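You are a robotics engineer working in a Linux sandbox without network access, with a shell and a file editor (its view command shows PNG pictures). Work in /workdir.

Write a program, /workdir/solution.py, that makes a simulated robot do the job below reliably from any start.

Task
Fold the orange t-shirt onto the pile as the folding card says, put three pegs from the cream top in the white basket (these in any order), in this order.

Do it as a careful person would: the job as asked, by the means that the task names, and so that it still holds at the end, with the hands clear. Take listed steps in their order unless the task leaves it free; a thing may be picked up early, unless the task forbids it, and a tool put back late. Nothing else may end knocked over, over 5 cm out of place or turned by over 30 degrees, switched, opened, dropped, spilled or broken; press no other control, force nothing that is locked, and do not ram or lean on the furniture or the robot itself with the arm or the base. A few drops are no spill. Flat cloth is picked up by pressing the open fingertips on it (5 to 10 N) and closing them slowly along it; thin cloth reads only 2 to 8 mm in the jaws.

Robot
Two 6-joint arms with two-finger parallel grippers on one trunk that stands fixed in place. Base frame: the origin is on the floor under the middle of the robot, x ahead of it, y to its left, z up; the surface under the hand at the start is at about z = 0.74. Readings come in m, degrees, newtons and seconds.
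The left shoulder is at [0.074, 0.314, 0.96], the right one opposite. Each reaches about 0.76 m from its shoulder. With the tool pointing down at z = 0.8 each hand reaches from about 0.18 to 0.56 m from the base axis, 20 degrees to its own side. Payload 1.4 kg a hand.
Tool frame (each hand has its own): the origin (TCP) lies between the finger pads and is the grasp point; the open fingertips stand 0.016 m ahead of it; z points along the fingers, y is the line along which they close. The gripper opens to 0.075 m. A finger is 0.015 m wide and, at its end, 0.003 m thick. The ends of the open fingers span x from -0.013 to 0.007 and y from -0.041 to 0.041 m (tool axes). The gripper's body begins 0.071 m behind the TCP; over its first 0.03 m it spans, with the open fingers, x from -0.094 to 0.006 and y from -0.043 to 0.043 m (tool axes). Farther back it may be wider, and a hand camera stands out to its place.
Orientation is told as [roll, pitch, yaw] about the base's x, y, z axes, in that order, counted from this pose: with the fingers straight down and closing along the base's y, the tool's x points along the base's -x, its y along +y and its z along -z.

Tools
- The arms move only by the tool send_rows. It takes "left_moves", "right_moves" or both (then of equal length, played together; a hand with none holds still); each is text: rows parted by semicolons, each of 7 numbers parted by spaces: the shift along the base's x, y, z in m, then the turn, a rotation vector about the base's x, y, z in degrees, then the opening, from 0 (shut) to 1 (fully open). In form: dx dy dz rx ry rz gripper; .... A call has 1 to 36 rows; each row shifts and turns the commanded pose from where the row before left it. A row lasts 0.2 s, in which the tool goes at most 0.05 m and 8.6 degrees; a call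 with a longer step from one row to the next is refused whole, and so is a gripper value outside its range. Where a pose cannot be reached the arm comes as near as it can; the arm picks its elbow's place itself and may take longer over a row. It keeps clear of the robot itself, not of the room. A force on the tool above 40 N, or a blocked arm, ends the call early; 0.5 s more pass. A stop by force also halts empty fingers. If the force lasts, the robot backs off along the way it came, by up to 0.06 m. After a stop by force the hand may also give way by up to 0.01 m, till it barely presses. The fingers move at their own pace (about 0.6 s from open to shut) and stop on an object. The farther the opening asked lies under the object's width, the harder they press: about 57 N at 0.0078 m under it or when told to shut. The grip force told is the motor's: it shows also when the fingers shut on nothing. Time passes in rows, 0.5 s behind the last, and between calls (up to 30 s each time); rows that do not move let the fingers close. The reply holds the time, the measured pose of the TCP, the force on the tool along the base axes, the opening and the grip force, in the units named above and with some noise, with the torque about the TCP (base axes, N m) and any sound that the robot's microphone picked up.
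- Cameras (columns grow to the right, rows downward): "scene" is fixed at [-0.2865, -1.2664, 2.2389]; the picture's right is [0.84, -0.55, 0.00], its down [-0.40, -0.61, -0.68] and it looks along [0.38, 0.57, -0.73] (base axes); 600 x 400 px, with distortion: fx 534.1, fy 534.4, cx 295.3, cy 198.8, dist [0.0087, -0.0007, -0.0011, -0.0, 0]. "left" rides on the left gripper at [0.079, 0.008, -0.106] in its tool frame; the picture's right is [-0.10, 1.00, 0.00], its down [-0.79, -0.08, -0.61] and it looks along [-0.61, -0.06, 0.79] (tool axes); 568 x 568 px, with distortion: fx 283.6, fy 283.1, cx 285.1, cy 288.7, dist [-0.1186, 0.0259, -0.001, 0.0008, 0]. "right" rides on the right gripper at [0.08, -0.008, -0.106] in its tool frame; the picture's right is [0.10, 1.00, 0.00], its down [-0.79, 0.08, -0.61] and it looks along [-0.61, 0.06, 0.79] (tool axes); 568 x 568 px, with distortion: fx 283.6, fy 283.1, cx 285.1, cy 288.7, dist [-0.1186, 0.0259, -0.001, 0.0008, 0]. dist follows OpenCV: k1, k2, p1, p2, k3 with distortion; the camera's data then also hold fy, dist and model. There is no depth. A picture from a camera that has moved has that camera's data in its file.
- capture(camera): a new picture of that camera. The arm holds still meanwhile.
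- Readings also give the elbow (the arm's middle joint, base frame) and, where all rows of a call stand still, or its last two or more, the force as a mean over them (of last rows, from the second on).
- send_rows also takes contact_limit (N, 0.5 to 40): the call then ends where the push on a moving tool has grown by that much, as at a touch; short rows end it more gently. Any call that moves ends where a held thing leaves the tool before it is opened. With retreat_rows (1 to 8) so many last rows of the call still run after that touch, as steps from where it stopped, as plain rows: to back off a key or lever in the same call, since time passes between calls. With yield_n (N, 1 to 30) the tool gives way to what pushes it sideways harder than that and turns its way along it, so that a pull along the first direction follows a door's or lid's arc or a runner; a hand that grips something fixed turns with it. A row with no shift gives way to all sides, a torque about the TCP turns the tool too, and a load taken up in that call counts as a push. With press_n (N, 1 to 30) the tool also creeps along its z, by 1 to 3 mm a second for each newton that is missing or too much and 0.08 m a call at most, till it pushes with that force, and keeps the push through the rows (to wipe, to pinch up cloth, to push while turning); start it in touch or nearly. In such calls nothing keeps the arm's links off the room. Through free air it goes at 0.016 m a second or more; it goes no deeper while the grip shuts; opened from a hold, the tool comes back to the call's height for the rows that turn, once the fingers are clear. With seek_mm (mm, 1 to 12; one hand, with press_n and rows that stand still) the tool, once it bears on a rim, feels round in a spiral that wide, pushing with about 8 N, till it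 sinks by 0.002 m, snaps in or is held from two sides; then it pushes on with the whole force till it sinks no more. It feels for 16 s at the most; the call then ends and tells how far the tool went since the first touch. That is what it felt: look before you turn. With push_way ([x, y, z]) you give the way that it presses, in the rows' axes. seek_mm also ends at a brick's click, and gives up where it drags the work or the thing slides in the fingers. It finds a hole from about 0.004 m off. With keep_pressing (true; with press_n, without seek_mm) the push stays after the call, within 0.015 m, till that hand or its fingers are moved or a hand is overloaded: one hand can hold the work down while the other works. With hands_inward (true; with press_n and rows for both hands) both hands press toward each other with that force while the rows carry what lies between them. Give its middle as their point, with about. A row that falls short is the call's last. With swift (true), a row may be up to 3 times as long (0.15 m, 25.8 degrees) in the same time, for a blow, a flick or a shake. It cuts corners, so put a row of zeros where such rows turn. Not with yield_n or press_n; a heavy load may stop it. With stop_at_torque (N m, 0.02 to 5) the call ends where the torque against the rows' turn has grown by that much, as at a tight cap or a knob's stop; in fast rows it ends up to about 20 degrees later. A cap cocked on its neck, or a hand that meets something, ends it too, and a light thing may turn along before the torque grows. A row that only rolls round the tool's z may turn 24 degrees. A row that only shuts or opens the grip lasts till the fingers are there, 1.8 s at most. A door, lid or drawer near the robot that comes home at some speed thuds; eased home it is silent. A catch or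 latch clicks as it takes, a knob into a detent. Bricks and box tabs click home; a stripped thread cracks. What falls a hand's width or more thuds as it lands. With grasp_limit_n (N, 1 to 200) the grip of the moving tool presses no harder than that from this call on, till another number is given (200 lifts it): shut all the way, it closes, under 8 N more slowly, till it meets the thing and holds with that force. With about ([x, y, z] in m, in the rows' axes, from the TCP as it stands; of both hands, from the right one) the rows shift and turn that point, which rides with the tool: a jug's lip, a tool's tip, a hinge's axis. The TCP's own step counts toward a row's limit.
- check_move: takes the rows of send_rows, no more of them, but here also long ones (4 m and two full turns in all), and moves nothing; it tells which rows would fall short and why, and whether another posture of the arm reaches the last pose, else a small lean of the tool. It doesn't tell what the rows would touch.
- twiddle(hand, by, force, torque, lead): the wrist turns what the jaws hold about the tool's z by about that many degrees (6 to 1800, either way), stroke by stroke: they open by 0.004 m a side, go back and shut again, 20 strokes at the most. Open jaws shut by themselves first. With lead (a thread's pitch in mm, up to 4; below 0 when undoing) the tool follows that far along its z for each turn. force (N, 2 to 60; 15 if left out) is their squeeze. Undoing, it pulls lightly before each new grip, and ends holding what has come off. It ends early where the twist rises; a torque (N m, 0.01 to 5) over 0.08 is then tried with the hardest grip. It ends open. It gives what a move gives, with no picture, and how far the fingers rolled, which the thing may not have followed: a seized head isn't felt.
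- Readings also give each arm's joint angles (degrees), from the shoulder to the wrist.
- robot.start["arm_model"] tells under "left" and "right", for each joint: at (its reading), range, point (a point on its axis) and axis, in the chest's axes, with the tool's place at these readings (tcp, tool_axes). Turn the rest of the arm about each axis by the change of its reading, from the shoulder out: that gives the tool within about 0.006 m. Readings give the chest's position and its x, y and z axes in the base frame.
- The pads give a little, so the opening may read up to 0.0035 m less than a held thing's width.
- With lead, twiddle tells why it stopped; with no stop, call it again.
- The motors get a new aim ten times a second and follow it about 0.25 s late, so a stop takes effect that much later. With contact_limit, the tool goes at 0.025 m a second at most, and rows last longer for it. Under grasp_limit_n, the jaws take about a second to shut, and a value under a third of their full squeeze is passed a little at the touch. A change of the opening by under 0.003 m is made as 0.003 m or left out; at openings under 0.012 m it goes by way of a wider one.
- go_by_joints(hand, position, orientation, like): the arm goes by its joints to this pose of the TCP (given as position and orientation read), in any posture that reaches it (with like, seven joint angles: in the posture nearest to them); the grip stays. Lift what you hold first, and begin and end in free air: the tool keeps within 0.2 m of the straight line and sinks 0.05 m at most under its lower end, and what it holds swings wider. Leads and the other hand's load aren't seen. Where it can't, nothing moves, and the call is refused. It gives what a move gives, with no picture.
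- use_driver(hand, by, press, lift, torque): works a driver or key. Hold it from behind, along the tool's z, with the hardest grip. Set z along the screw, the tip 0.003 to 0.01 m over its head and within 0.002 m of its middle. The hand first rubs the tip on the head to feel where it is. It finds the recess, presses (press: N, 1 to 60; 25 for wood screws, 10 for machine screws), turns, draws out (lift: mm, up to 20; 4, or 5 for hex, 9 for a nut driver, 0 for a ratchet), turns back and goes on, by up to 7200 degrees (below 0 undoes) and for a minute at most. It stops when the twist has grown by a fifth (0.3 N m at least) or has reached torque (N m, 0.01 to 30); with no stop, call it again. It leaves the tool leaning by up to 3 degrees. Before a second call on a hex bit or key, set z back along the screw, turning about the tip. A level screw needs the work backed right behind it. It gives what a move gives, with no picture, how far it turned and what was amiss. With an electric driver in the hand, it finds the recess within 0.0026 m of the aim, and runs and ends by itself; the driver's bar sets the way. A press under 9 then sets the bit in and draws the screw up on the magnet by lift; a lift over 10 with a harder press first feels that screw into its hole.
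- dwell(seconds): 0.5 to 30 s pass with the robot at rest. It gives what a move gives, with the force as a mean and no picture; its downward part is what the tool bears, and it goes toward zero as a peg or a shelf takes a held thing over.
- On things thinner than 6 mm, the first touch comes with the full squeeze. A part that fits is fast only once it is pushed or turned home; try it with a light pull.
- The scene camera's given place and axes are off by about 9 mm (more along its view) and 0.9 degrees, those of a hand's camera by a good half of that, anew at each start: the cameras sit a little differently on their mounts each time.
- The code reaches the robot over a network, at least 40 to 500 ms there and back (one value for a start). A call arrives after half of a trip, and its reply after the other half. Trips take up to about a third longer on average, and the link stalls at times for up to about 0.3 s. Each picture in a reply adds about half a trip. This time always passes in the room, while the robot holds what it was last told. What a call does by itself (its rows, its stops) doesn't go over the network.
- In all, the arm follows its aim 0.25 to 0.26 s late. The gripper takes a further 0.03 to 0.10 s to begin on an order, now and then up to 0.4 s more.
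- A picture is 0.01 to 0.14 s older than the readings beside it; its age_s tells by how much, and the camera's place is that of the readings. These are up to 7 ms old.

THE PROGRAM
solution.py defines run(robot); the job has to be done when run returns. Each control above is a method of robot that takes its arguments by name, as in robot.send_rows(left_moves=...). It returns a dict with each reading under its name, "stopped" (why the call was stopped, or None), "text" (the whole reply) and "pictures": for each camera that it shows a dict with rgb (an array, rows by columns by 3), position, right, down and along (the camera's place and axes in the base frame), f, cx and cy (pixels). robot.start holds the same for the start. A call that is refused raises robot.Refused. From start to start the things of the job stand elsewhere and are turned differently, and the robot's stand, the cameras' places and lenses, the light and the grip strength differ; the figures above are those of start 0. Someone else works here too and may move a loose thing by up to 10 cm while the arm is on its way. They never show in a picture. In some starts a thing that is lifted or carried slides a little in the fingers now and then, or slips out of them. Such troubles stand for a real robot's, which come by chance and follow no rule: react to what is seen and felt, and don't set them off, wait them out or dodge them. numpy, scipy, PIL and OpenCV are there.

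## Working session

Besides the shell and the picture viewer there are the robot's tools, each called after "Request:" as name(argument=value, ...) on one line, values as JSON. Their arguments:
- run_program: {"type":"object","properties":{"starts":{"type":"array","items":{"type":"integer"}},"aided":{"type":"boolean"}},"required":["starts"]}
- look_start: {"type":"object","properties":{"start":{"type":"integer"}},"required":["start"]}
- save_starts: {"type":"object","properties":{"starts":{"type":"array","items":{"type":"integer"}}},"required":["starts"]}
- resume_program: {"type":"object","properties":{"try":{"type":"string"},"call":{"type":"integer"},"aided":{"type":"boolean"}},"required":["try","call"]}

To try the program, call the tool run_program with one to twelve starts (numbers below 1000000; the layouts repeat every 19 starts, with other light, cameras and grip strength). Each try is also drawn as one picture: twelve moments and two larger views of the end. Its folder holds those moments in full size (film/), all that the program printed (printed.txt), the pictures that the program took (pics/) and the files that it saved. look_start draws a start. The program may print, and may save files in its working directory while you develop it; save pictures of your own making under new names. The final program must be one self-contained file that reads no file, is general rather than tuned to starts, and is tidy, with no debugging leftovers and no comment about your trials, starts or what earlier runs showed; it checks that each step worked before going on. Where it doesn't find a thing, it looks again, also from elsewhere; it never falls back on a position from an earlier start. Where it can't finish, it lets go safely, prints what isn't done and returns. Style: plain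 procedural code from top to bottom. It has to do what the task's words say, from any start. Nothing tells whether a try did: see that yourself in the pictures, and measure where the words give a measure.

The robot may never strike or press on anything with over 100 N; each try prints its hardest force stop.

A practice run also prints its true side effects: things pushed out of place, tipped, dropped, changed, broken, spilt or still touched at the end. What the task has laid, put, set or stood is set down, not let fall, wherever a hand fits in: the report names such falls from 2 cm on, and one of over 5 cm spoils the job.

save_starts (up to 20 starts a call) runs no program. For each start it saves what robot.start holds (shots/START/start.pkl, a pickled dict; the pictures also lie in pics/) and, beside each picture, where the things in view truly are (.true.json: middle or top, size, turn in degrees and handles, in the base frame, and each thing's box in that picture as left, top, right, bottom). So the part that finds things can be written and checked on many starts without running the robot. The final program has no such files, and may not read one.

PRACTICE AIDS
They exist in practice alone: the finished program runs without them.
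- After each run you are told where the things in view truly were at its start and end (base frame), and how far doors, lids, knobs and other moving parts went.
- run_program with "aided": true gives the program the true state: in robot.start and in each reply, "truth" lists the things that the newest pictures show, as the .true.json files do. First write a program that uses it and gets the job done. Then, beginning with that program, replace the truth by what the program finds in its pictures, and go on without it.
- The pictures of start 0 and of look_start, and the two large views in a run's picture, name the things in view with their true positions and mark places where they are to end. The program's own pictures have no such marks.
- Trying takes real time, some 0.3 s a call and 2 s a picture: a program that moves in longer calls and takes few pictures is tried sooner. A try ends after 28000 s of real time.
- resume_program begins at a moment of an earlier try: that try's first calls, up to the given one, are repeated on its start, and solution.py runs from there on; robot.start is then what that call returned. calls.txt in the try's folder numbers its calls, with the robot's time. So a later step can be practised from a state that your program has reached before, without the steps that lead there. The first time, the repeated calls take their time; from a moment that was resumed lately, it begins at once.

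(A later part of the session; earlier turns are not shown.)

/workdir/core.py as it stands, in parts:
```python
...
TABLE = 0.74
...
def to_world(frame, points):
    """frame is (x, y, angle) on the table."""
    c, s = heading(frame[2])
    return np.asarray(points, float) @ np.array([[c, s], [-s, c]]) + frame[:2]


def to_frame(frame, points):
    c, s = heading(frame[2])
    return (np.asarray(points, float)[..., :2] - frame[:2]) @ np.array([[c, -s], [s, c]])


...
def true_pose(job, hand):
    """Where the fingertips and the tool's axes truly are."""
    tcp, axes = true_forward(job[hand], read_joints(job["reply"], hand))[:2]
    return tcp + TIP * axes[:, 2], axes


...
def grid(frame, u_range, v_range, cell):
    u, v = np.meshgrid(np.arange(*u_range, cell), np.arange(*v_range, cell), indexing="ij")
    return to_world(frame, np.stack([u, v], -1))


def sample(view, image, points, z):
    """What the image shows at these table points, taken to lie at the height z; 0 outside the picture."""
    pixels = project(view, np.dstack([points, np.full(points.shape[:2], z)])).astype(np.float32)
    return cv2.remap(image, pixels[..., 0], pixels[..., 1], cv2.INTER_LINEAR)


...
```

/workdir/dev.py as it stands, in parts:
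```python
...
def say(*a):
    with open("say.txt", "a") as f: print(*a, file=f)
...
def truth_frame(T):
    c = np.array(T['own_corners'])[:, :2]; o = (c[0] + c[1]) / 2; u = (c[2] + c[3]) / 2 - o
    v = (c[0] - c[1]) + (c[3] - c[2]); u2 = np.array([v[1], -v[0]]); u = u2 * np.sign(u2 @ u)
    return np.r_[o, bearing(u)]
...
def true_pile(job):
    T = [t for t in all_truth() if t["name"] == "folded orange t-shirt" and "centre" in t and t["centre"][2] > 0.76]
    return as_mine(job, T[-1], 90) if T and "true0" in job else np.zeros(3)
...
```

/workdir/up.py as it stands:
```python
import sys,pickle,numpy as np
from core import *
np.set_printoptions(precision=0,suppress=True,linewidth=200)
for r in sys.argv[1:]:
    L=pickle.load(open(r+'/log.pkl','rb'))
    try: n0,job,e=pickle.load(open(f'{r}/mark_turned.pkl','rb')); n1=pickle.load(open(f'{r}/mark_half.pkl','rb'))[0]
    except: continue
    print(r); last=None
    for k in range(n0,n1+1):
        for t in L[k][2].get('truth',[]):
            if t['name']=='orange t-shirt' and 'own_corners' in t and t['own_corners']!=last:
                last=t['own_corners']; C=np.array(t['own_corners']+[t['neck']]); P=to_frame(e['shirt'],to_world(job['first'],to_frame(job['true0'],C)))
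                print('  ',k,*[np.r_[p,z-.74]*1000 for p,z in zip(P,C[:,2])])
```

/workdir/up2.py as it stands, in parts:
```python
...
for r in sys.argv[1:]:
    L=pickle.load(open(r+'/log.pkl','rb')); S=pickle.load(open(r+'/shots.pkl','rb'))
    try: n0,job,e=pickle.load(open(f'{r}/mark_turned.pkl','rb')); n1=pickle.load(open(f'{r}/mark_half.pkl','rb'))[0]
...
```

View /workdir/v/a.png

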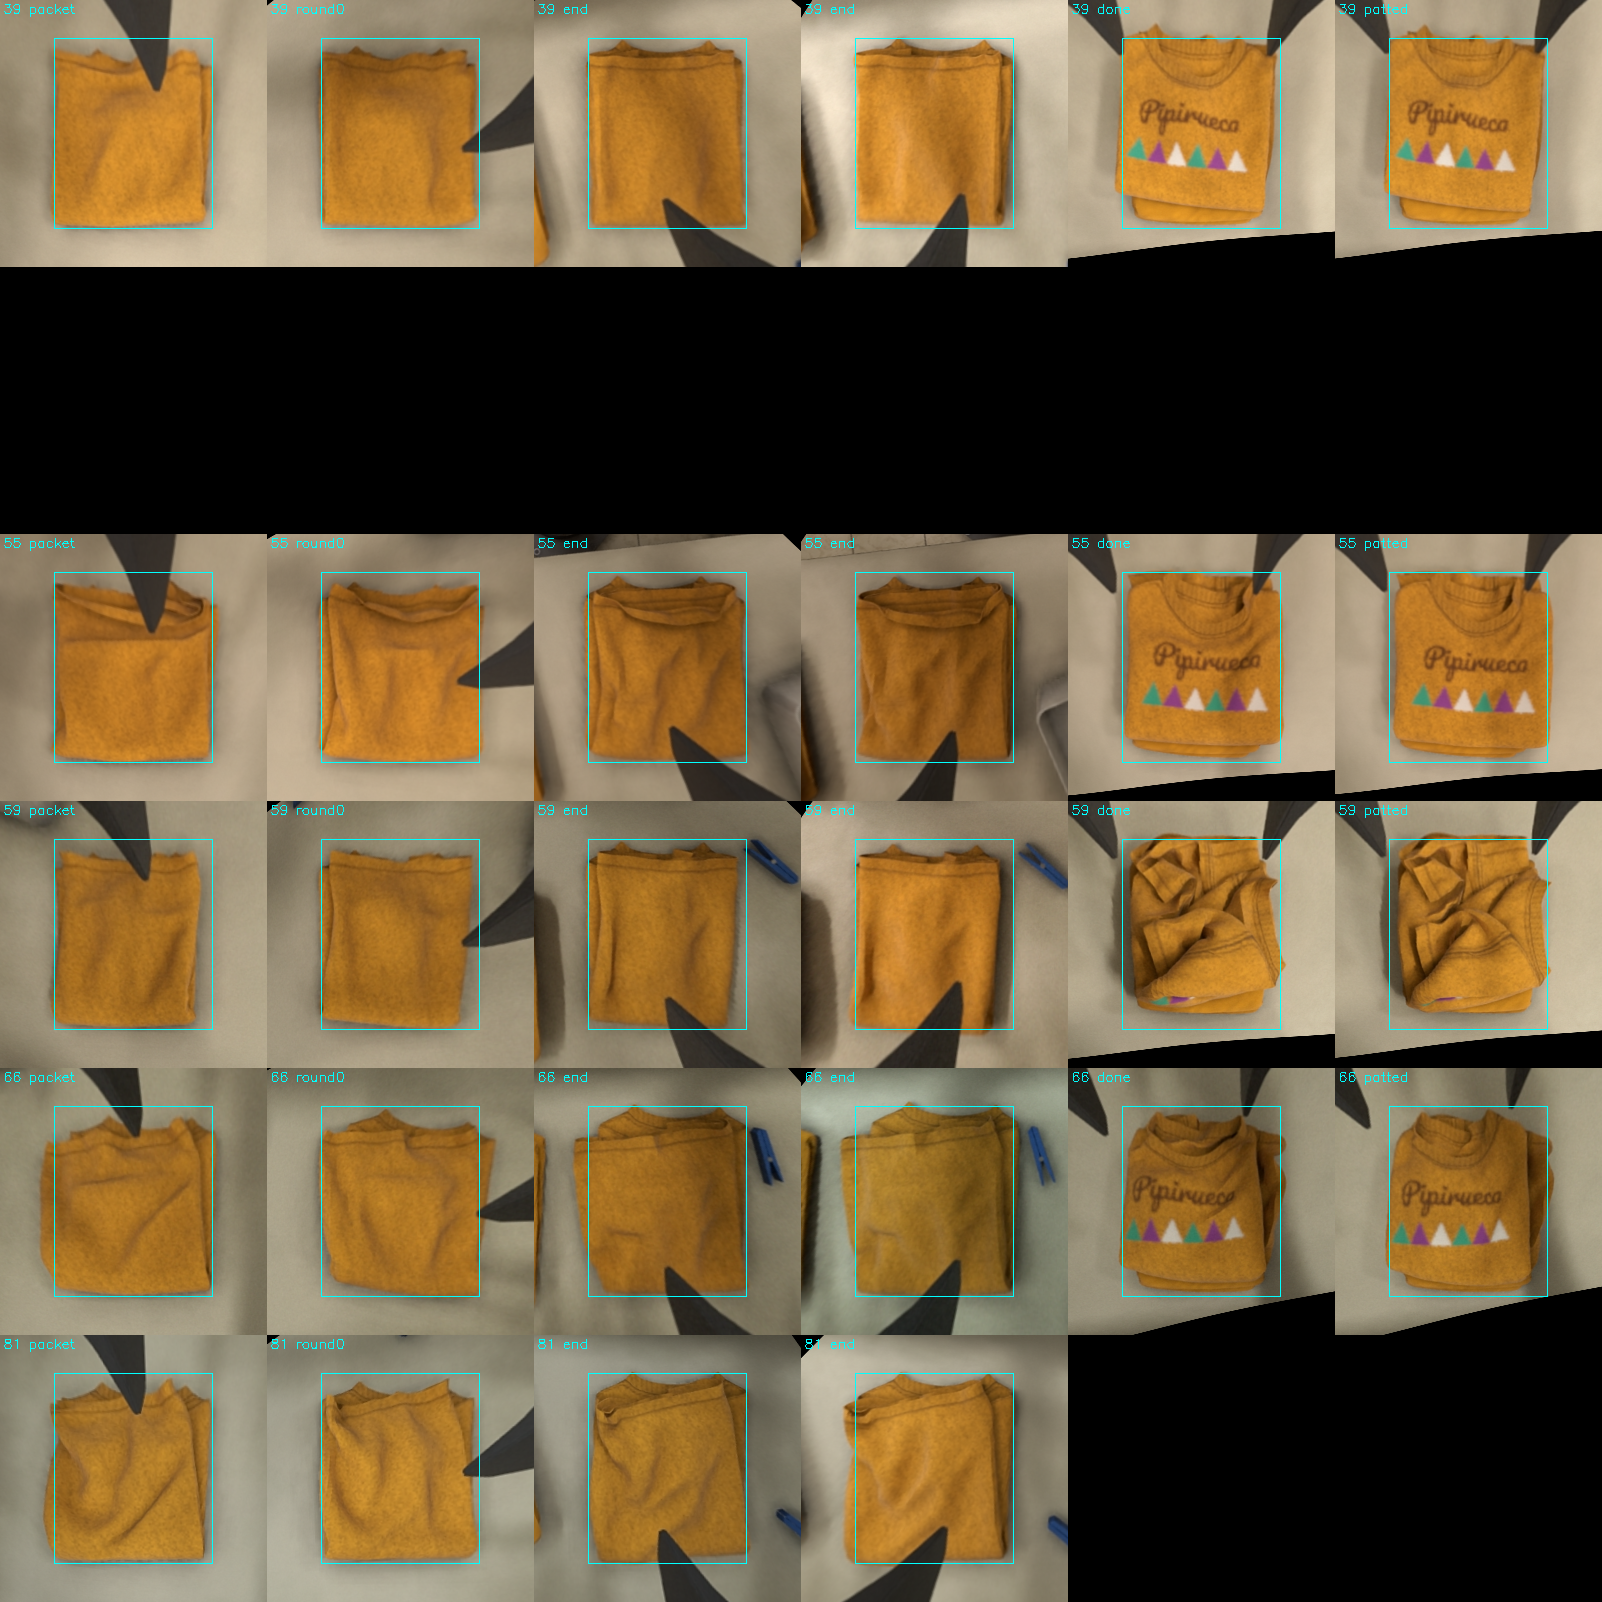

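```bash
cd /workdir; python3 up.py runs/025_start66 runs/025_start81 runs/025_start59 | awk 'NR<3 || 1' | grep -E "runs|^   (6[0-9]|7[0-9])" | awk '{k[$1]=$0} /runs/{print; next} {print}' | cut -c1-120 | awk '/runs/{print;n=0;next}{n++; if(n==1||n==5||n>=7)print}'; for s in 66 81 59 39 55; do grep -hE '^(NECK|WIDTH|half end)' runs/025_start$s/say.txt | sed -E 's/ rot \[[^]]*\]//g'| tr '\n' ' '; echo; done; for s in 39 59 66 55; do echo "== $s"; grep -hE '^laying|^BOTH' runs/025_start$s/say.txt | cut -c1-100;  sed -n '/^SQUARE/,$p' runs/025_start$s/say.txt | grep -E '^(push|PILE|HOME|SQUARE)|stop=s' | sed -E 's/ rot \[[^]]*\]//g' | cut -c1-160; done; python3 ctop.py v/a.png 4 0.0016 far:right,turned:right,turned:left,up:right runs/025_start52 runs/025_start66 runs/025_start81
```

```text
runs/025_start66
   67 [ -5. -18.  18.] [12. 72. 13.] [314. -22.  22.] [304.   9.  18.] [411. -11.   2.]
   74 [ -9. -25. 198.] [ 11.  73. 193.] [220. -31.  22.] [209.   0.  17.] [320. -20.   2.]
   76 [276. -18.  49.] [273.  70.  32.] [239. -30.  17.] [222.  -0.  16.] [329. -17.   2.]
   77 [324. -14.   5.] [304.  73.  15.] [238. -30.  17.] [223.  -0.  16.] [330. -19.   2.]
runs/025_start81
   67 [  8. -17.  15.] [ 7. 21. 16.] [330. -41.  15.] [323.  24.  15.] [418. -10.   2.]
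   72 [ 11. -16. 206.] [ 29.  16. 200.] [235. -56.  15.] [225.   8.  15.] [323. -23.   2.]
   74 [286. -15.  46.] [296.  25.  29.] [244. -58.  15.] [230.   8.  14.] [328. -19.   2.]
   75 [321.  -9.   5.] [306.  21.   7.] [244. -57.  16.] [231.   8.  14.] [329. -19.   2.]
   77 [321.  -9.   4.] [306.  21.   7.] [244. -57.  16.] [231.   8.  14.] [329. -19.   2.]
runs/025_start59
   72 [-2. -8. 23.] [11. 19. 16.] [324.  45.  22.] [324.  -2.  32.] [400.  37.   2.]
   77 [  2. -20. 217.] [ -5.  26. 197.] [242.  33.  22.] [233. -14.  32.] [319.   8.   2.]
   79 [273. -15.  56.] [264.  36.  47.] [255.  32.  13.] [252. -12.  17.] [322.   7.   2.]
WIDTH [0.1605 0.1856] WIDTH [0.1904 0.1733] NECK [ 0.3122 -0.0151] 50 half end l [-4.1 -1.7 -1.1] r [2.7 2.8 4.2] 
WIDTH [0.1685 0.1864] WIDTH [0.175  0.1749] NECK [ 0.3124 -0.0182] 51 half end l [-4.9 -2.4  2.4] r [2.4 5.8 5.2] 
WIDTH [0.1657 0.1718] WIDTH [0.1797 0.144 ] NECK [0.311  0.0117] 41 half end l [-4.1  1.5 -1. ] r [3.2 2.4 2.7] 
WIDTH [0.1634 0.1972] WIDTH [0.1776 0.1843] NECK [ 0.3119 -0.0012] 48 half end l [-0.2 -2.6  4.4] r [0.2 7.4 3.9] 
WIDTH [0.1829 0.1899] WIDTH [0.1808 0.1934] NECK [0.3094 0.0052] 56 half end l [-3.  -3.   1.8] r [2.7 0.5 4.9] 
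== 39
laying place [ 0.38   -0.17   -0.0028] [-0.0565  0.4071  0.3   ] left reach 0.5956196690872362 slant
BOTH [-0.8644 -3.6398 -2.5286] [array([ -0.7724,  -5.7952, -30.5979]), array([ -0.2088,   8.9816, -5
SQUARE 6 true ([11.0, 2.0], -53, -136, 'top', 30) pile [0.8644 3.6398 2.5286]
push [ 0.0199 -0.1318] -0.10991839833859177 [[0.0, 0.0], [inf, inf]]
pushed r [ 4.5  3.5 -5.8]
pushed r [ 3.2  3.7 -3.1]
PILE [ 0.3889 -0.3046 -0.1836] [ -17.7344    9.611  -100.6   ] 188 error [  4.3114   3.746  -90.874 ] 0.74221164 stack (array([-1., -4.]), -3.0)
push [ 0.0676 -0.1296] -0.059618378843963454 [[0.0, 0.0], [inf, 0.0]]
pushed r [ 3.4  5.9 -5.2]
pushed r [6.6 6.6 2.9]
PILE [ 0.376  -0.4176 -0.3234] [-55.6889  26.7857 -80.1843] 164 error [  3.0541   2.8918 -73.597 ] 0.68895066 stack (array([-2., -1.]), -2.0)
PILE [ 0.3775 -0.4167 -0.3049] [ 1.4775  0.9233 18.4549] 192 error [  4.5315   3.8151 -55.1421] 0.7540806 stack (array([-2., -1.]), -2.0)
push [ 0.0812 -0.1353] 0.0021109997494386246 [[0.0, 0.0], [inf, 0.0]]
pushed r [ 4.4  3.1 -2.9]
pushed r [5.3 3.  3.7]
PILE [ 0.3569 -0.543  -0.4042] [ -57.3847   27.1096 -101.396 ] 140 error [   2.4776    1.6959 -102.0672] 0.68468815 stack (array([-2.,  0.]), -2.0)
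PILE [ 0.3559 -0.541  -0.3796] [-0.9758  1.9902 24.6442] 175 error [  1.5017   3.6861 -77.423 ] 0.7310615 stack (array([-2.,  0.]), -2.0)
HOME [-80.5613  36.0874 -76.7518] ([10.0, 0.0], -71, -149, 'top', 30)
== 59
laying place [ 0.395  -0.28   -0.1009] [-0.0753  0.3672  0.15  ] left reach 0.6977285586942157 slant
BOTH [-16.0187   1.5885   3.3145] [array([-25.7161,   1.9768, -10.2455]), array([  3.6051,   3.4166,
SQUARE 0 true ([-20.0, -11.0], 54, 142, 'top', 48) pile [16.0187 -1.5885 -3.3145]
push [ 0.0524 -0.1142] -0.053122083528009165 [[0.0, 0.0], [inf, 0.0]]
pushed r [ 2.9  3.4 -3. ]
pushed r [4.5 5.5 1.5]
PILE [ 0.4051 -0.4059 -0.1864] [-26.4231   8.4327 -41.7443] 100 error [-8.6762 -7.5391 13.1678] 0.7943249 stack (array([-1., -7.]), 0.0)
push [ 0.0675 -0.1125] -0.03224991369200783 [[0.0, 0.0], [inf, 0.0]]
pushed r [ 4.4  4.2 -2.5]
pushed r [2.3 6.3 6. ]
PILE [ 0.4125 -0.5177 -0.217 ] [-38.1421  11.3346   1.6286] 125 error [-9.4351 -7.3583 52.3597] 0.7706279 stack (array([-4., -0.]), 1.0)
push [ 0.0684 -0.1141] -0.03387851560096508 [[0.0, 0.0], [0.0, 0.0]]
pushed r [6.5 2.7 5.4]
pushed r [5.8 1.1 8.3]
PILE [ 0.4273 -0.6351 -0.2782] [-27.3977   8.6794 -27.2501] 130 error [-11.7572  -3.958   26.1377] 0.73486155 stack (array([-8.,  6.]), 1.0)
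HOME [-42.9885  12.1173 -27.2501] ([-17.0, -25.0], 113, 171, 'top', 48)
== 66
laying place [ 0.365  -0.17   -0.0323] [-0.0625  0.4668  0.075 ] left reach 0.5885787365207786 slant
BOTH [0.5273 0.1482 4.6546] [array([ -2.38  ,  -0.7642, -16.9781]), array([  5.0279,  11.4921, -47.6
SQUARE 6 true ([-5.0, 3.0], -135, -73, 'top', 34) pile [-0.5273 -0.1482 -4.6546]
push [ 0.0494 -0.1481] 0.0025156926223148385 [[0.0, 0.0], [inf, inf]]
  #158 send_rows [] t=316.7 wall=1815 stop=stopped in row 4 (right hand): the force on the tool passed its limit at 40 N (the readings are from after the stop);
pushed r [-6.6  3.5 -8.2]
pushed r [-5.5  2.2 -5.1]
PILE [ 0.3768 -0.3285 -0.2811] [ -28.626     7.4697 -168.8348] 132 error [   8.5897   -0.2003 -144.2112] 0.72045994 stack (array([-1., -6.]), -3.0)
push [ 0.0846 -0.1411] 0.08693310849935665 [[0.0, 0.0], [inf, 0.0]]
pushed r [ 1.9  3.7 -5.2]
pushed r [ 1.7  3.9 -1.9]
PILE [ 0.3309 -0.4587 -0.3453] [ -88.0415   28.7745 -151.1358] 131 error [ -10.6511    7.6523 -121.1475] 0.6273457 stack (array([-1., -3.]), -3.0)
PILE [ 0.3465 -0.4643 -0.3299] [15.6125 -5.6065 15.4329] 125 error [   4.9614    2.0459 -105.7146] 0.7465185 stack (array([-1., -3.]), -3.0)
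push [ 0.0822 -0.1369] 0.1779917270223684 [[0.0, 0.0], [inf, 0.0]]
pushed r [ 2.6  5.  -4.1]
pushed r [2.  2.9 5.4]
PILE [ 0.3281 -0.6016 -0.3118] [ -51.815    18.8757 -159.8774] 106 error [ -6.8668   4.7936 -87.6002] 0.70481515 stack (array([-3., -2.]), -2.0)
PILE [ 0.3354 -0.6056 -0.3188] [ 7.3781 -4.04   -7.0018] 120 error [  0.5113   0.7536 -94.602 ] 0.7627259 stack (array([-3., -2.]), -2.0)
HOME [ -92.0683   31.1461 -211.5235] ([-5.0, -1.0], -181, -80, 'top', 34)
== 55
laying place [ 0.425  -0.23   -0.0051] [-0.0597  0.2919  0.3   ] left reach 0.6697377387235157 slant
BOTH [-2.0851 -1.9871 38.1582] [array([-18.9766,  -6.0915, -21.3233]), array([  0.7574,   9.5938, -6
SQUARE 6 true ([-1.0, -8.0], 57, -8, 'top', 28) pile [  3.085    1.979  -38.1582]
push [ 0.0161 -0.1406] -0.18280171930528274 [[0.0, 0.0], [inf, 0.0]]
pushed r [ 3.4  4.3 -6. ]
pushed r [8.9 6.3 5.3]
PILE [ 0.4428 -0.3775 -0.0557] [-18.5642   5.6193   9.7814] 173 error [-1.1857 -9.0236  4.7642] 0.74018335 stack (array([-1., -2.]), -3.0)
push [ 0.0698 -0.1419] -0.1844785252030005 [[0.0, 0.0], [inf, 0.0]]
pushed r [5.6 6.4 3.5]
pushed r [4.9 4.6 7.7]
PILE [ 0.4611 -0.5084 -0.2506] [-43.4419  14.5995 -10.4712] 165 error [  0.1897 -12.854   19.2541] 0.7125992 stack (array([-2.,  0.]), -1.0)
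PILE [ 0.4593 -0.5066 -0.2619] [ -1.7903   1.851  -11.2369] 192 error [ -1.6005 -11.003    8.0172] 0.7324059 stack (array([-2.,  0.]), -1.0)
HOME [-25.3215  15.3405  43.195 ] ([-1.0, -11.0], 45, -17, 'top', 29)
```

View /workdir/v/a.png

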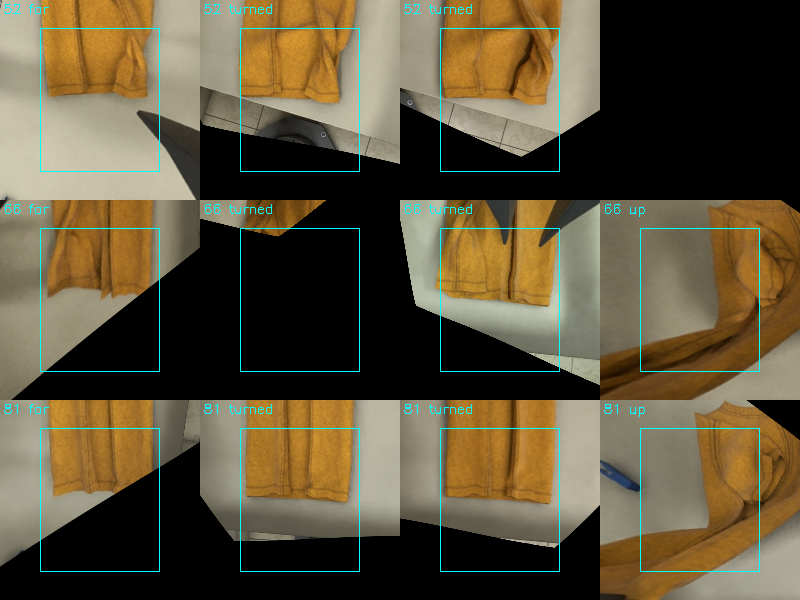

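```bash
cd /workdir; cat tv.py | head -30; for s in 52 66; do echo "== $s"; sed -n '/^MARK survey/,/^MARK turned/p' runs/025_start$s/say.txt | grep -vE '^  #|^above|^MARK|^unfolded|^near|^slid' | sed -E 's/ rot \[[^]]*\]//g' | cut -c1-150; done
```

```text
# tv.py out cols cell tag runs... : top views of both cameras in the frame of a mark (u up), with the STRIP outline
import sys,pickle,os
from core import *
out,nc,cell=sys.argv[1],int(sys.argv[2]),float(sys.argv[3]);T=[]
U=eval(os.environ.get('U','(-0.04,0.47)'));V=eval(os.environ.get('V','(-0.13,0.13)'));Z=float(os.environ.get('Z',.746))
for run in sys.argv[5:]:
    S=pickle.load(open(run+'/shots.pkl','rb'))
    for sp in sys.argv[4].split(','):
        tag,m=(sp.split(':')+[sp])[:2]
        try: f=pickle.load(open(f'{run}/mark_{m}.pkl','rb'))[2]['shirt']
        except FileNotFoundError: f=np.array([.25,0,0])
        G=grid(f,U,V,cell); best=np.full(G.shape[:2],-1e9); im=np.zeros(G.shape[:2]+(3,),np.uint8)
        for t,v in S:
            if t!=tag: continue
            c=sample(v,v['rgb'],G,Z); dark=cv2.dilate((c.max(-1)<70).astype(np.uint8),np.ones((9,9)))
            sc=-np.linalg.norm(G-v['place'][:2],axis=-1)-dark*5; k=sc>best; im[k]=c[k]; best[k]=sc[k]
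        P=lambda u,v:(int((v-V[0])/cell),int((u-U[0])/cell))
        cv2.rectangle(im,P(0,-.09),P(.4312 if m in('far','turned') else .22,.09),(0,255,255),1); cv2.line(im,P(U[0],0),P(U[1],0),(0,255,255),1)
        im=np.ascontiguousarray(im[::-1,::-1]); cv2.putText(im,run.split('start')[-1]+' '+tag,(3,13),0,0.45,(0,255,255),1); T.append(im)
while len(T)%nc: T.append(T[0]*0)
cv2.imwrite(out,np.vstack([np.hstack(T[i:i+nc]) for i in range(0,len(T),nc)])[:,:,::-1])
== 52
grasp left 0.0 0.28 lean 2 yaw -93
grasp right 0.0 0.0 lean 0 yaw -77
down l [0.  1.3 1.2] r [-1.7  1.4 -1.2]
pinched [0.0022, 0.0022] [46.7, 59.8] l [5.  0.9 1.1] r [ 5.4  2.5 -0.7]
end l [ 0.1  2.2 -1.4] r [ 3.7 -0.5  4.3]
NEAR [0.0848 0.1069]
far flap place 0.46308298564652095 [-0.1216  0.08  ] 110.62648062470964
down l [-0.1  0.5  0.5] r [-0.2  0.7  1.1]
SLID [7.7575 0.7765 2.6797]
grasp left 0.0 0.28 lean 30 yaw -53
grasp right 0.0 0.4 lean 37 yaw -46
down l [-4.3  1.4 -5.4] r [-4.1  1.  -1.3]
slack [(0.0, 4.6)]
pinched [0.0, 0.0025] [45.8, 60.1] l [-7.1 -1.4 -4.4] r [-2.1  2.5 -1.6]
grasp left 0.012 0.28 lean 30 yaw -53
down l [-2.5  1.6 -4. ]
pinched [0.002] [46.2] l [-2.9  2.8 -4.7]
end l [ 1.6 -1.4  0.4] r [ 1.9 -1.6  6.3]
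WIDTH [0.1788 0.1893]
folding place 0.7807570764061482 [ 0.2795 -0.1377  0.15  ] [0.0924 0.    ] (array([ 0.26, -0.01]), np.float64(0.6289668584647589))
down r [0.1 1.1 0.1] l [0.5 0.1 3.2]
WIDTH [0.182  0.1794]
TURNED [ 10.6324 -22.2777 151.8543]
== 66
grasp left 0.0 0.0 lean 0 yaw -97
grasp right 0.02 0.5 lean 0 yaw -69
down l [-1.5 -0.  -0.4] r [-0.3 -1.7 -0. ]
pinched [0.0028, 0.0028] [59.7, 60.1] l [ 4.4 -0.1 -0.1] r [-1.1 -1.6 -0.6]
end l [-0.7 -1.5  4.1] r [ 4.3 -2.3  1.6]
NEAR [0.0728 0.0832]
far flap place 0.0 [-0.1393  0.    ] 270.0
down l [ 0.3 -1.5  0.9] r [-0.3  0.1  0.8]
SLID [ 16.186   -0.3464 -36.5032]
grasp left 0.0 0.0 lean 28 yaw -92
grasp right 0.0 0.28 lean 0 yaw 72
down l [-1.1  4.1  0.3] r [2.2 1.2 1.8]
pinched [0.0017, 0.0017] [59.5, 60.6] l [-1.9  2.7 -0.3] r [5.6 1.4 0.8]
grasp left 0.012 0.0 lean 25 yaw -92
down l [-1.9  2.2 -0.3]
pinched [0.002] [59.9] l [-6.8  2.7  0. ]
end l [-0.3 -5.1  6.4] r [-3.6  4.3 -0.4]
WIDTH [0.1605 0.1856]
folding place 0.30100000000000005 [ 0.2418 -0.1386  0.15  ] [0.1231 0.16  ] (array([0.34 , 0.045]), np.float64(0.5721921642489185))
down l [-1.6  2.2  0.4] r [ 1.2 -0.1 -0.1]
WIDTH [0.1904 0.1733]
TURNED [ 15.0495  13.4436 -35.3461]
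```

```bash
cd /workdir; cat > sv.py <<'E'
# sv.py out cols tag:cam,... runs : top views of the whole strip in the frame of the tag's mark
import pickle,sys,cv2,numpy as np
from core import *
T=[];nc=int(sys.argv[2]);cell=0.0018
for run in sys.argv[4:]:
    S=pickle.load(open(run+'/shots.pkl','rb'))
    for sp in sys.argv[3].split(','):
        tag,cam=(sp.split(':')+[''])[:2]
        try: f=pickle.load(open(f'{run}/mark_{tag}.pkl','rb'))[2]['shirt']; V=[v for t,v in S if t==tag][-2:]
        except: V=[]
        P=grid(f if V else np.zeros(3),(-0.04,0.48),(-0.2,0.2) if tag in('near','slid') else (-0.14,0.14),cell)[::-1,::-1]
        im=np.zeros(P.shape[:2]+(3,),np.uint8)
        if V:
            I=[sample(v,v['rgb'],P,TABLE+.008) for v in V if not cam or v['name']==cam]
            D=[np.linalg.norm(P-v['place'][:2],axis=-1)+9*(i.max(-1)<75) for v,i in zip([v for v in V if not cam or v['name']==cam],I)]
            im=np.ascontiguousarray(np.take_along_axis(np.array(I),np.argmin(D,0)[None,...,None],0)[0])
        cv2.putText(im,run.split('start')[-1]+' '+tag,(3,13),0,0.45,(0,255,255),1); T.append(im)
R=[np.hstack(T[i:i+nc]) for i in range(0,len(T),nc)]; W=max(r.shape[1] for r in R)
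cv2.imwrite(sys.argv[1],np.vstack([np.pad(r,((0,0),(0,W-r.shape[1]),(0,0))) for r in R])[:,:,::-1])
E
python3 sv.py v/a.png 8 near,slid,far,turned runs/025_*
```

```text
(no output)
```

View /workdir/v/a.png

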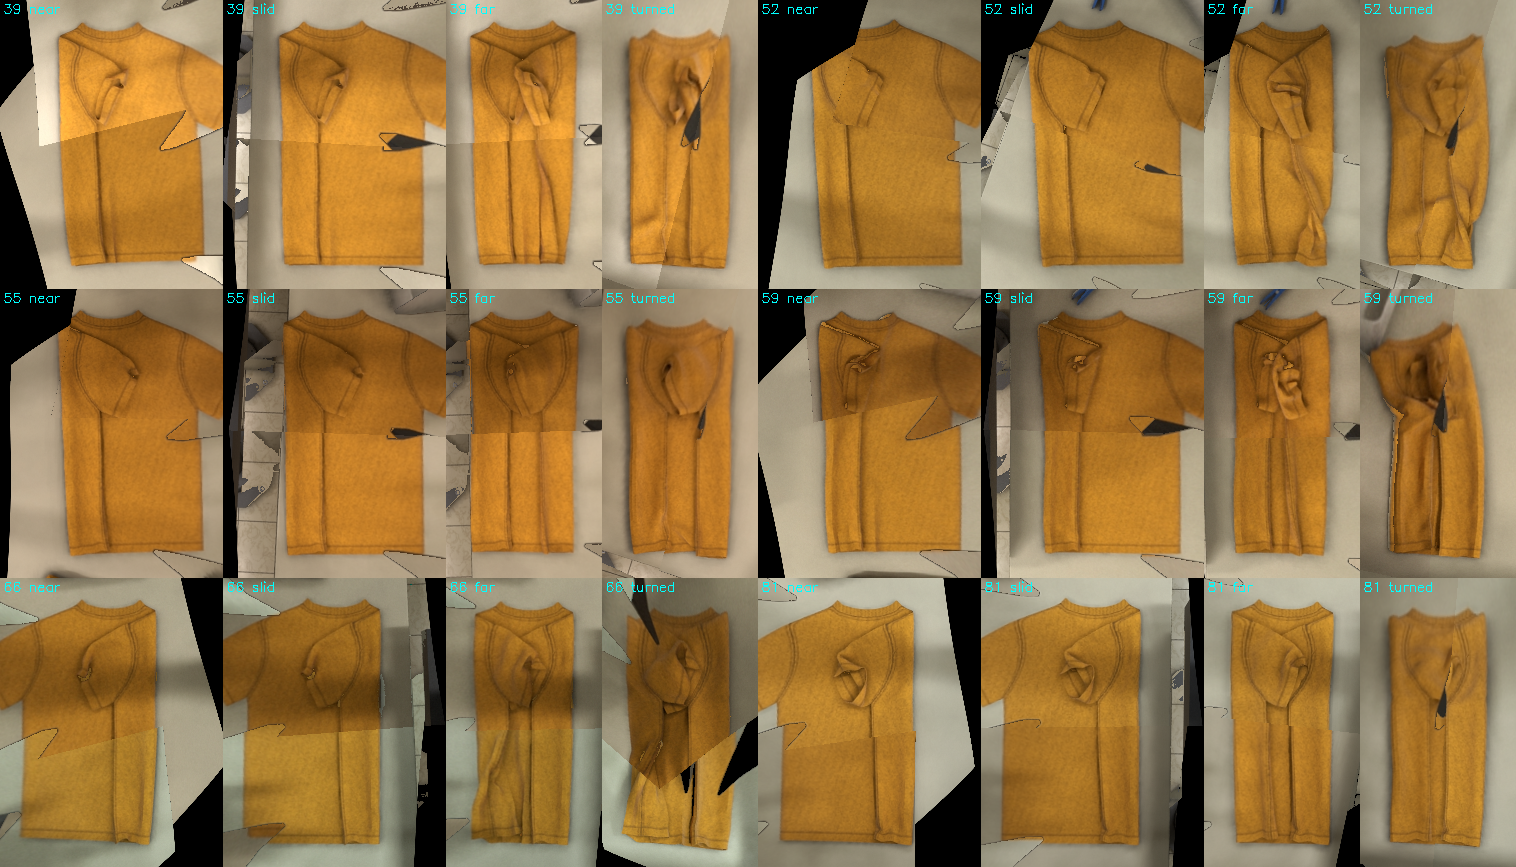

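```bash
cd /workdir; cat > fc.py <<'E'
# fc.py runs : true hem corners through the far fold, in the slid frame, with the fingertips
import sys,pickle,numpy as np
from core import *
np.set_printoptions(precision=0,suppress=True,linewidth=200)
for r in sys.argv[1:]:
    L=pickle.load(open(r+'/log.pkl','rb'))
    try: n0,job,e=pickle.load(open(f'{r}/mark_slid.pkl','rb')); n1=pickle.load(open(f'{r}/mark_far.pkl','rb'))[0]
    except: continue
    print(r); last=None; hand='right' if np.sin(e['shirt'][2])>0 else 'left'
    for k in range(n0,n1+1):
        for t in L[k][2].get('truth',[]):
            if t['name']=='orange t-shirt' and 'own_corners' in t and t['own_corners']!=last and hand+'_width' in L[k][2]:
                last=t['own_corners']; C=np.array(t['own_corners'][:2]); P=to_frame(e['shirt'],to_world(job['first'],to_frame(job['true0'],C)))
                job['reply']=L[k][2]; tip=true_pose(job,hand)[0]
                print('  ',k,*[np.r_[p,z-.74]*1000 for p,z in zip(P,C[:,2])],'tip',np.r_[to_frame(e['shirt'],tip),tip[2]-.74]*1000,L[k][2][hand+'_width'])
E
python3 fc.py runs/025_start52 runs/025_start66 runs/025_start55 runs/025_start39; python3 - <<'E'
import sys,pickle,glob,numpy as np,re
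sys.path.insert(0,'/workdir')
from core import *
for r in sorted(glob.glob('/workdir/runs/02[0-5]_*')):
    try: L=pickle.load(open(r+'/log.pkl','rb')); n1,job,e=pickle.load(open(f'{r}/mark_far.pkl','rb'))
    except: continue
    t=[t for k in range(n1+1) for t in L[k][2].get('truth',[]) if t['name']=='orange t-shirt' and 'own_corners' in t][-1]
    C=np.array(t['own_corners'][:2]); P=to_frame(e['shirt'],to_world(job['first'],to_frame(job['true0'],C)))
    s=open(r+'/say.txt').read(); s=s[s.index('MARK slid'):s.index('MARK far')]; hand='right' if np.sin(e['shirt'][2])>0 else 'left'
    g=re.findall('grasp '+hand+r' (\S+) (\S+) lean (\S+)',s); z=re.findall(r'^end .*'+hand[0]+r' \[([^\]]*)\]',s,re.M)
    print(r[-11:],np.round(np.c_[P,C[:,2]-.74]*1000).astype(int).tolist(),g,z[0].split()[-1])
E
```

```text
runs/025_start52
   45 [  -5. -169.    2.] [ 3. 36. 13.] tip [  12. -156.   28.] 0.036
   46 [  -6. -173.    2.] [ 1. 33. 13.] tip [  15. -149.    5.] 0.036
   47 [  -5. -168.    5.] [ 1. 15. 13.] tip [  16. -151.    5.] 0.0025
   48 [  -5. -168.    5.] [ 1. 15. 13.] tip [  16. -151.    5.] 0.0025
   49 [  -5. -168.    5.] [ 1. 15. 13.] tip [  16. -151.    5.] 0.0025
   50 [  -5. -168.    5.] [ 5. 13. 13.] tip [  16. -152.    5.] 0.0025
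   51 [  -5. -168.    5.] [ 5. 13. 13.] tip [  16. -152.    5.] 0.0025
   53 [  -5. -167.    5.] [ 5. 13. 13.] tip [  16. -151.    4.] 0.0025
   54 [  -5. -167.    5.] [13. 13. 13.] tip [  16. -152.    5.] 0.0025
   55 [ -2. -76.   3.] [15. 21. 13.] tip [ 12. -61.  15.] 0.0025
   56 [ -0. -33.  15.] [23. 65. 13.] tip [17. -8. 47.] 0.0225
runs/025_start66
   45 [  2. -27.  19.] [  3. 170.   2.] tip [ 13. 153.  24.] 0.0361
   46 [  2. -27.  19.] [  3. 169.   0.] tip [  9. 151.   6.] 0.0358
   47 [ 1. -7. 18.] [  2. 148.   0.] tip [ 10. 151.   5.] 0.0017
   48 [ 2. -7. 18.] [  3. 172.   2.] tip [ 13. 154.  10.] 0.0437
   49 [ 2. -7. 18.] [  5. 180.   2.] tip [ 11. 151.  37.] 0.0437
   52 [-2.  2. 18.] [  3. 161.  11.] tip [ 11. 134.   5.] 0.002
   53 [-2.  2. 18.] [ 16. 101.  10.] tip [19. 71. 15.] 0.002
   54 [ -1. -12.  19.] [ 7. 61. 12.] tip [14. 24. 50.] 0.023
runs/025_start55
   47 [  -0. -170.    2.] [ 4. 18. 16.] tip [  15. -151.   21.] 0.0359
   48 [   0. -169.    3.] [ 4. 18. 16.] tip [  14. -151.    1.] 0.0359
   49 [  -0. -146.    5.] [ 3. 13. 16.] tip [  13. -141.    1.] 0.0031
   50 [ -2. -66.  11.] [ 1. 19. 16.] tip [ 13. -61.  10.] 0.0031
   51 [ -4. -28.  18.] [ 8. 37. 16.] tip [ 12. -17.  53.] 0.022
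runs/025_start39
   51 [   1. -166.    2.] [ 6. 32. 18.] tip [  15. -153.   29.] 0.0358
   52 [   1. -166.    0.] [ 6. 32. 18.] tip [  14. -151.    3.] 0.0358
   53 [   0. -150.    1.] [-1. 17. 18.] tip [  14. -153.    2.] 0.0034
   54 [ -3. -58.   6.] [-3. 24. 18.] tip [ 12. -60.   8.] 0.0031
   55 [ -1. -27.  24.] [ 3. 41. 18.] tip [ 12. -16.  51.] 0.0221
   56 [ -1. -28.  24.] [ 3. 41. 18.] tip [ 90.  25. 225.] 0.075
020_start20 [[2, -10, 17], [7, 27, 16]] [('0.0', '0.0', '0')] 1.9
020_start24 [[1, -31, 14], [5, 19, 18]] [('0.0', '0.0', '18')] 3.4
020_start26 [[1, -30, 14], [7, 31, 29]] [('0.0', '0.0', '18')] 3.1
020_start29 [[-1, -33, 15], [8, 25, 15]] [('0.0', '0.0', '0')] 0.3
020_start31 [[9, -45, 17], [16, 10, 17]] [('0.0', '0.0', '0')] 1.2
020_start42 [[9, -22, 21], [8, 19, 14]] [('0.0', '0.0', '0')] 1.4
021_start43 [[12, -20, 24], [19, 5, 17]] [('0.0', '0.0', '21')] 3.5
021_start45 [[10, -13, 15], [8, 23, 28]] [('0.0', '0.0', '21')] 2.
021_start47 [[9, -33, 15], [13, 50, 9]] [('0.0', '0.0', '23')] 0.5
021_start48 [[-1, -31, 12], [7, 28, 16]] [('0.0', '0.0', '0')] -1.6
021_start51 [[10, 1, 16], [2, 15, 17]] [('0.0', '0.0', '0')] 0.3
021_start54 [[9, -22, 16], [2, 25, 20]] [('0.0', '0.0', '0')] -2.2
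022_start21 [[10, -21, 21], [7, 16, 18]] [('0.0', '0.0', '0')] 0.6
022_start28 [[5, -27, 23], [8, 39, 16]] [('0.0', '0.0', '30')] 2.8
022_start32 [[1, -17, 21], [11, 16, 19]] [('0.0', '0.0', '0')] -0.4
022_start50 [[16, -17, 26], [20, 16, 18]] [('0.0', '0.0', '0')] -0.7
022_start62 [[11, -15, 19], [5, 12, 18]] [('0.0', '0.0', '18')] 1.5
022_start64 [[5, -18, 20], [7, 23, 20]] [('0.0', '0.0', '18')] 1.6
023_start21 [[9, -34, 15], [6, 22, 17]] [('0.0', '0.0', '0')] 1.1
023_start28 [[6, -26, 14], [3, 28, 18]] [('0.0', '0.0', '28')] 3.1
023_start32 [[3, -7, 27], [3, 13, 14]] [('0.0', '0.0', '0')] -0.1
023_start50 [[6, -15, 15], [10, 23, 17]] [('0.0', '0.0', '0')] 0.2
023_start62 [[11, -14, 17], [8, 13, 18]] [('0.0', '0.0', '25')] 2.4
023_start64 [[4, -29, 17], [4, 27, 18]] [('0.0', '0.0', '23')] 3.1
024_start19 [[7, -9, 12], [1, 18, 19]] [('0.0', '0.0', '0')] -1.4
024_start22 [[11, -13, 13], [15, 20, 17]] [('0.0', '0.0', '0')] 1.8
024_start26 [[2, -32, 15], [9, 21, 18]] [('0.0', '0.0', '21')] 2.3
024_start29 [[4, -24, 17], [7, 23, 15]] [('0.0', '0.0', '0')] -0.6
024_start31 [[0, -26, 21], [8, 19, 20]] [('0.0', '0.0', '0')] -1.3
024_start35 [[17, -1, 19], [2, 25, 21]] [('0.0', '0.0', '0')] -1.7
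025_start39 [[10, -47, 24], [7, 22, 18]] [('0.0', '0.0', '0')] -0.8
025_start52 [[0, -76, 15], [11, 25, 13]] [('0.0', '0.4', '37')] 6.3
025_start55 [[2, -41, 18], [9, 25, 16]] [('0.0', '0.0', '0')] 1.
025_start59 [[-3, -25, 25], [5, 22, 16]] [('0.0', '0.0', '0')] -0.6
025_start66 [[2, -22, 19], [13, 50, 12]] [('0.0', '0.0', '28'), ('0.012', '0.0', '25')] 6.4
025_start81 [[10, -19, 14], [10, 16, 17]] [('0.0', '0.0', '18')] 1.9
```

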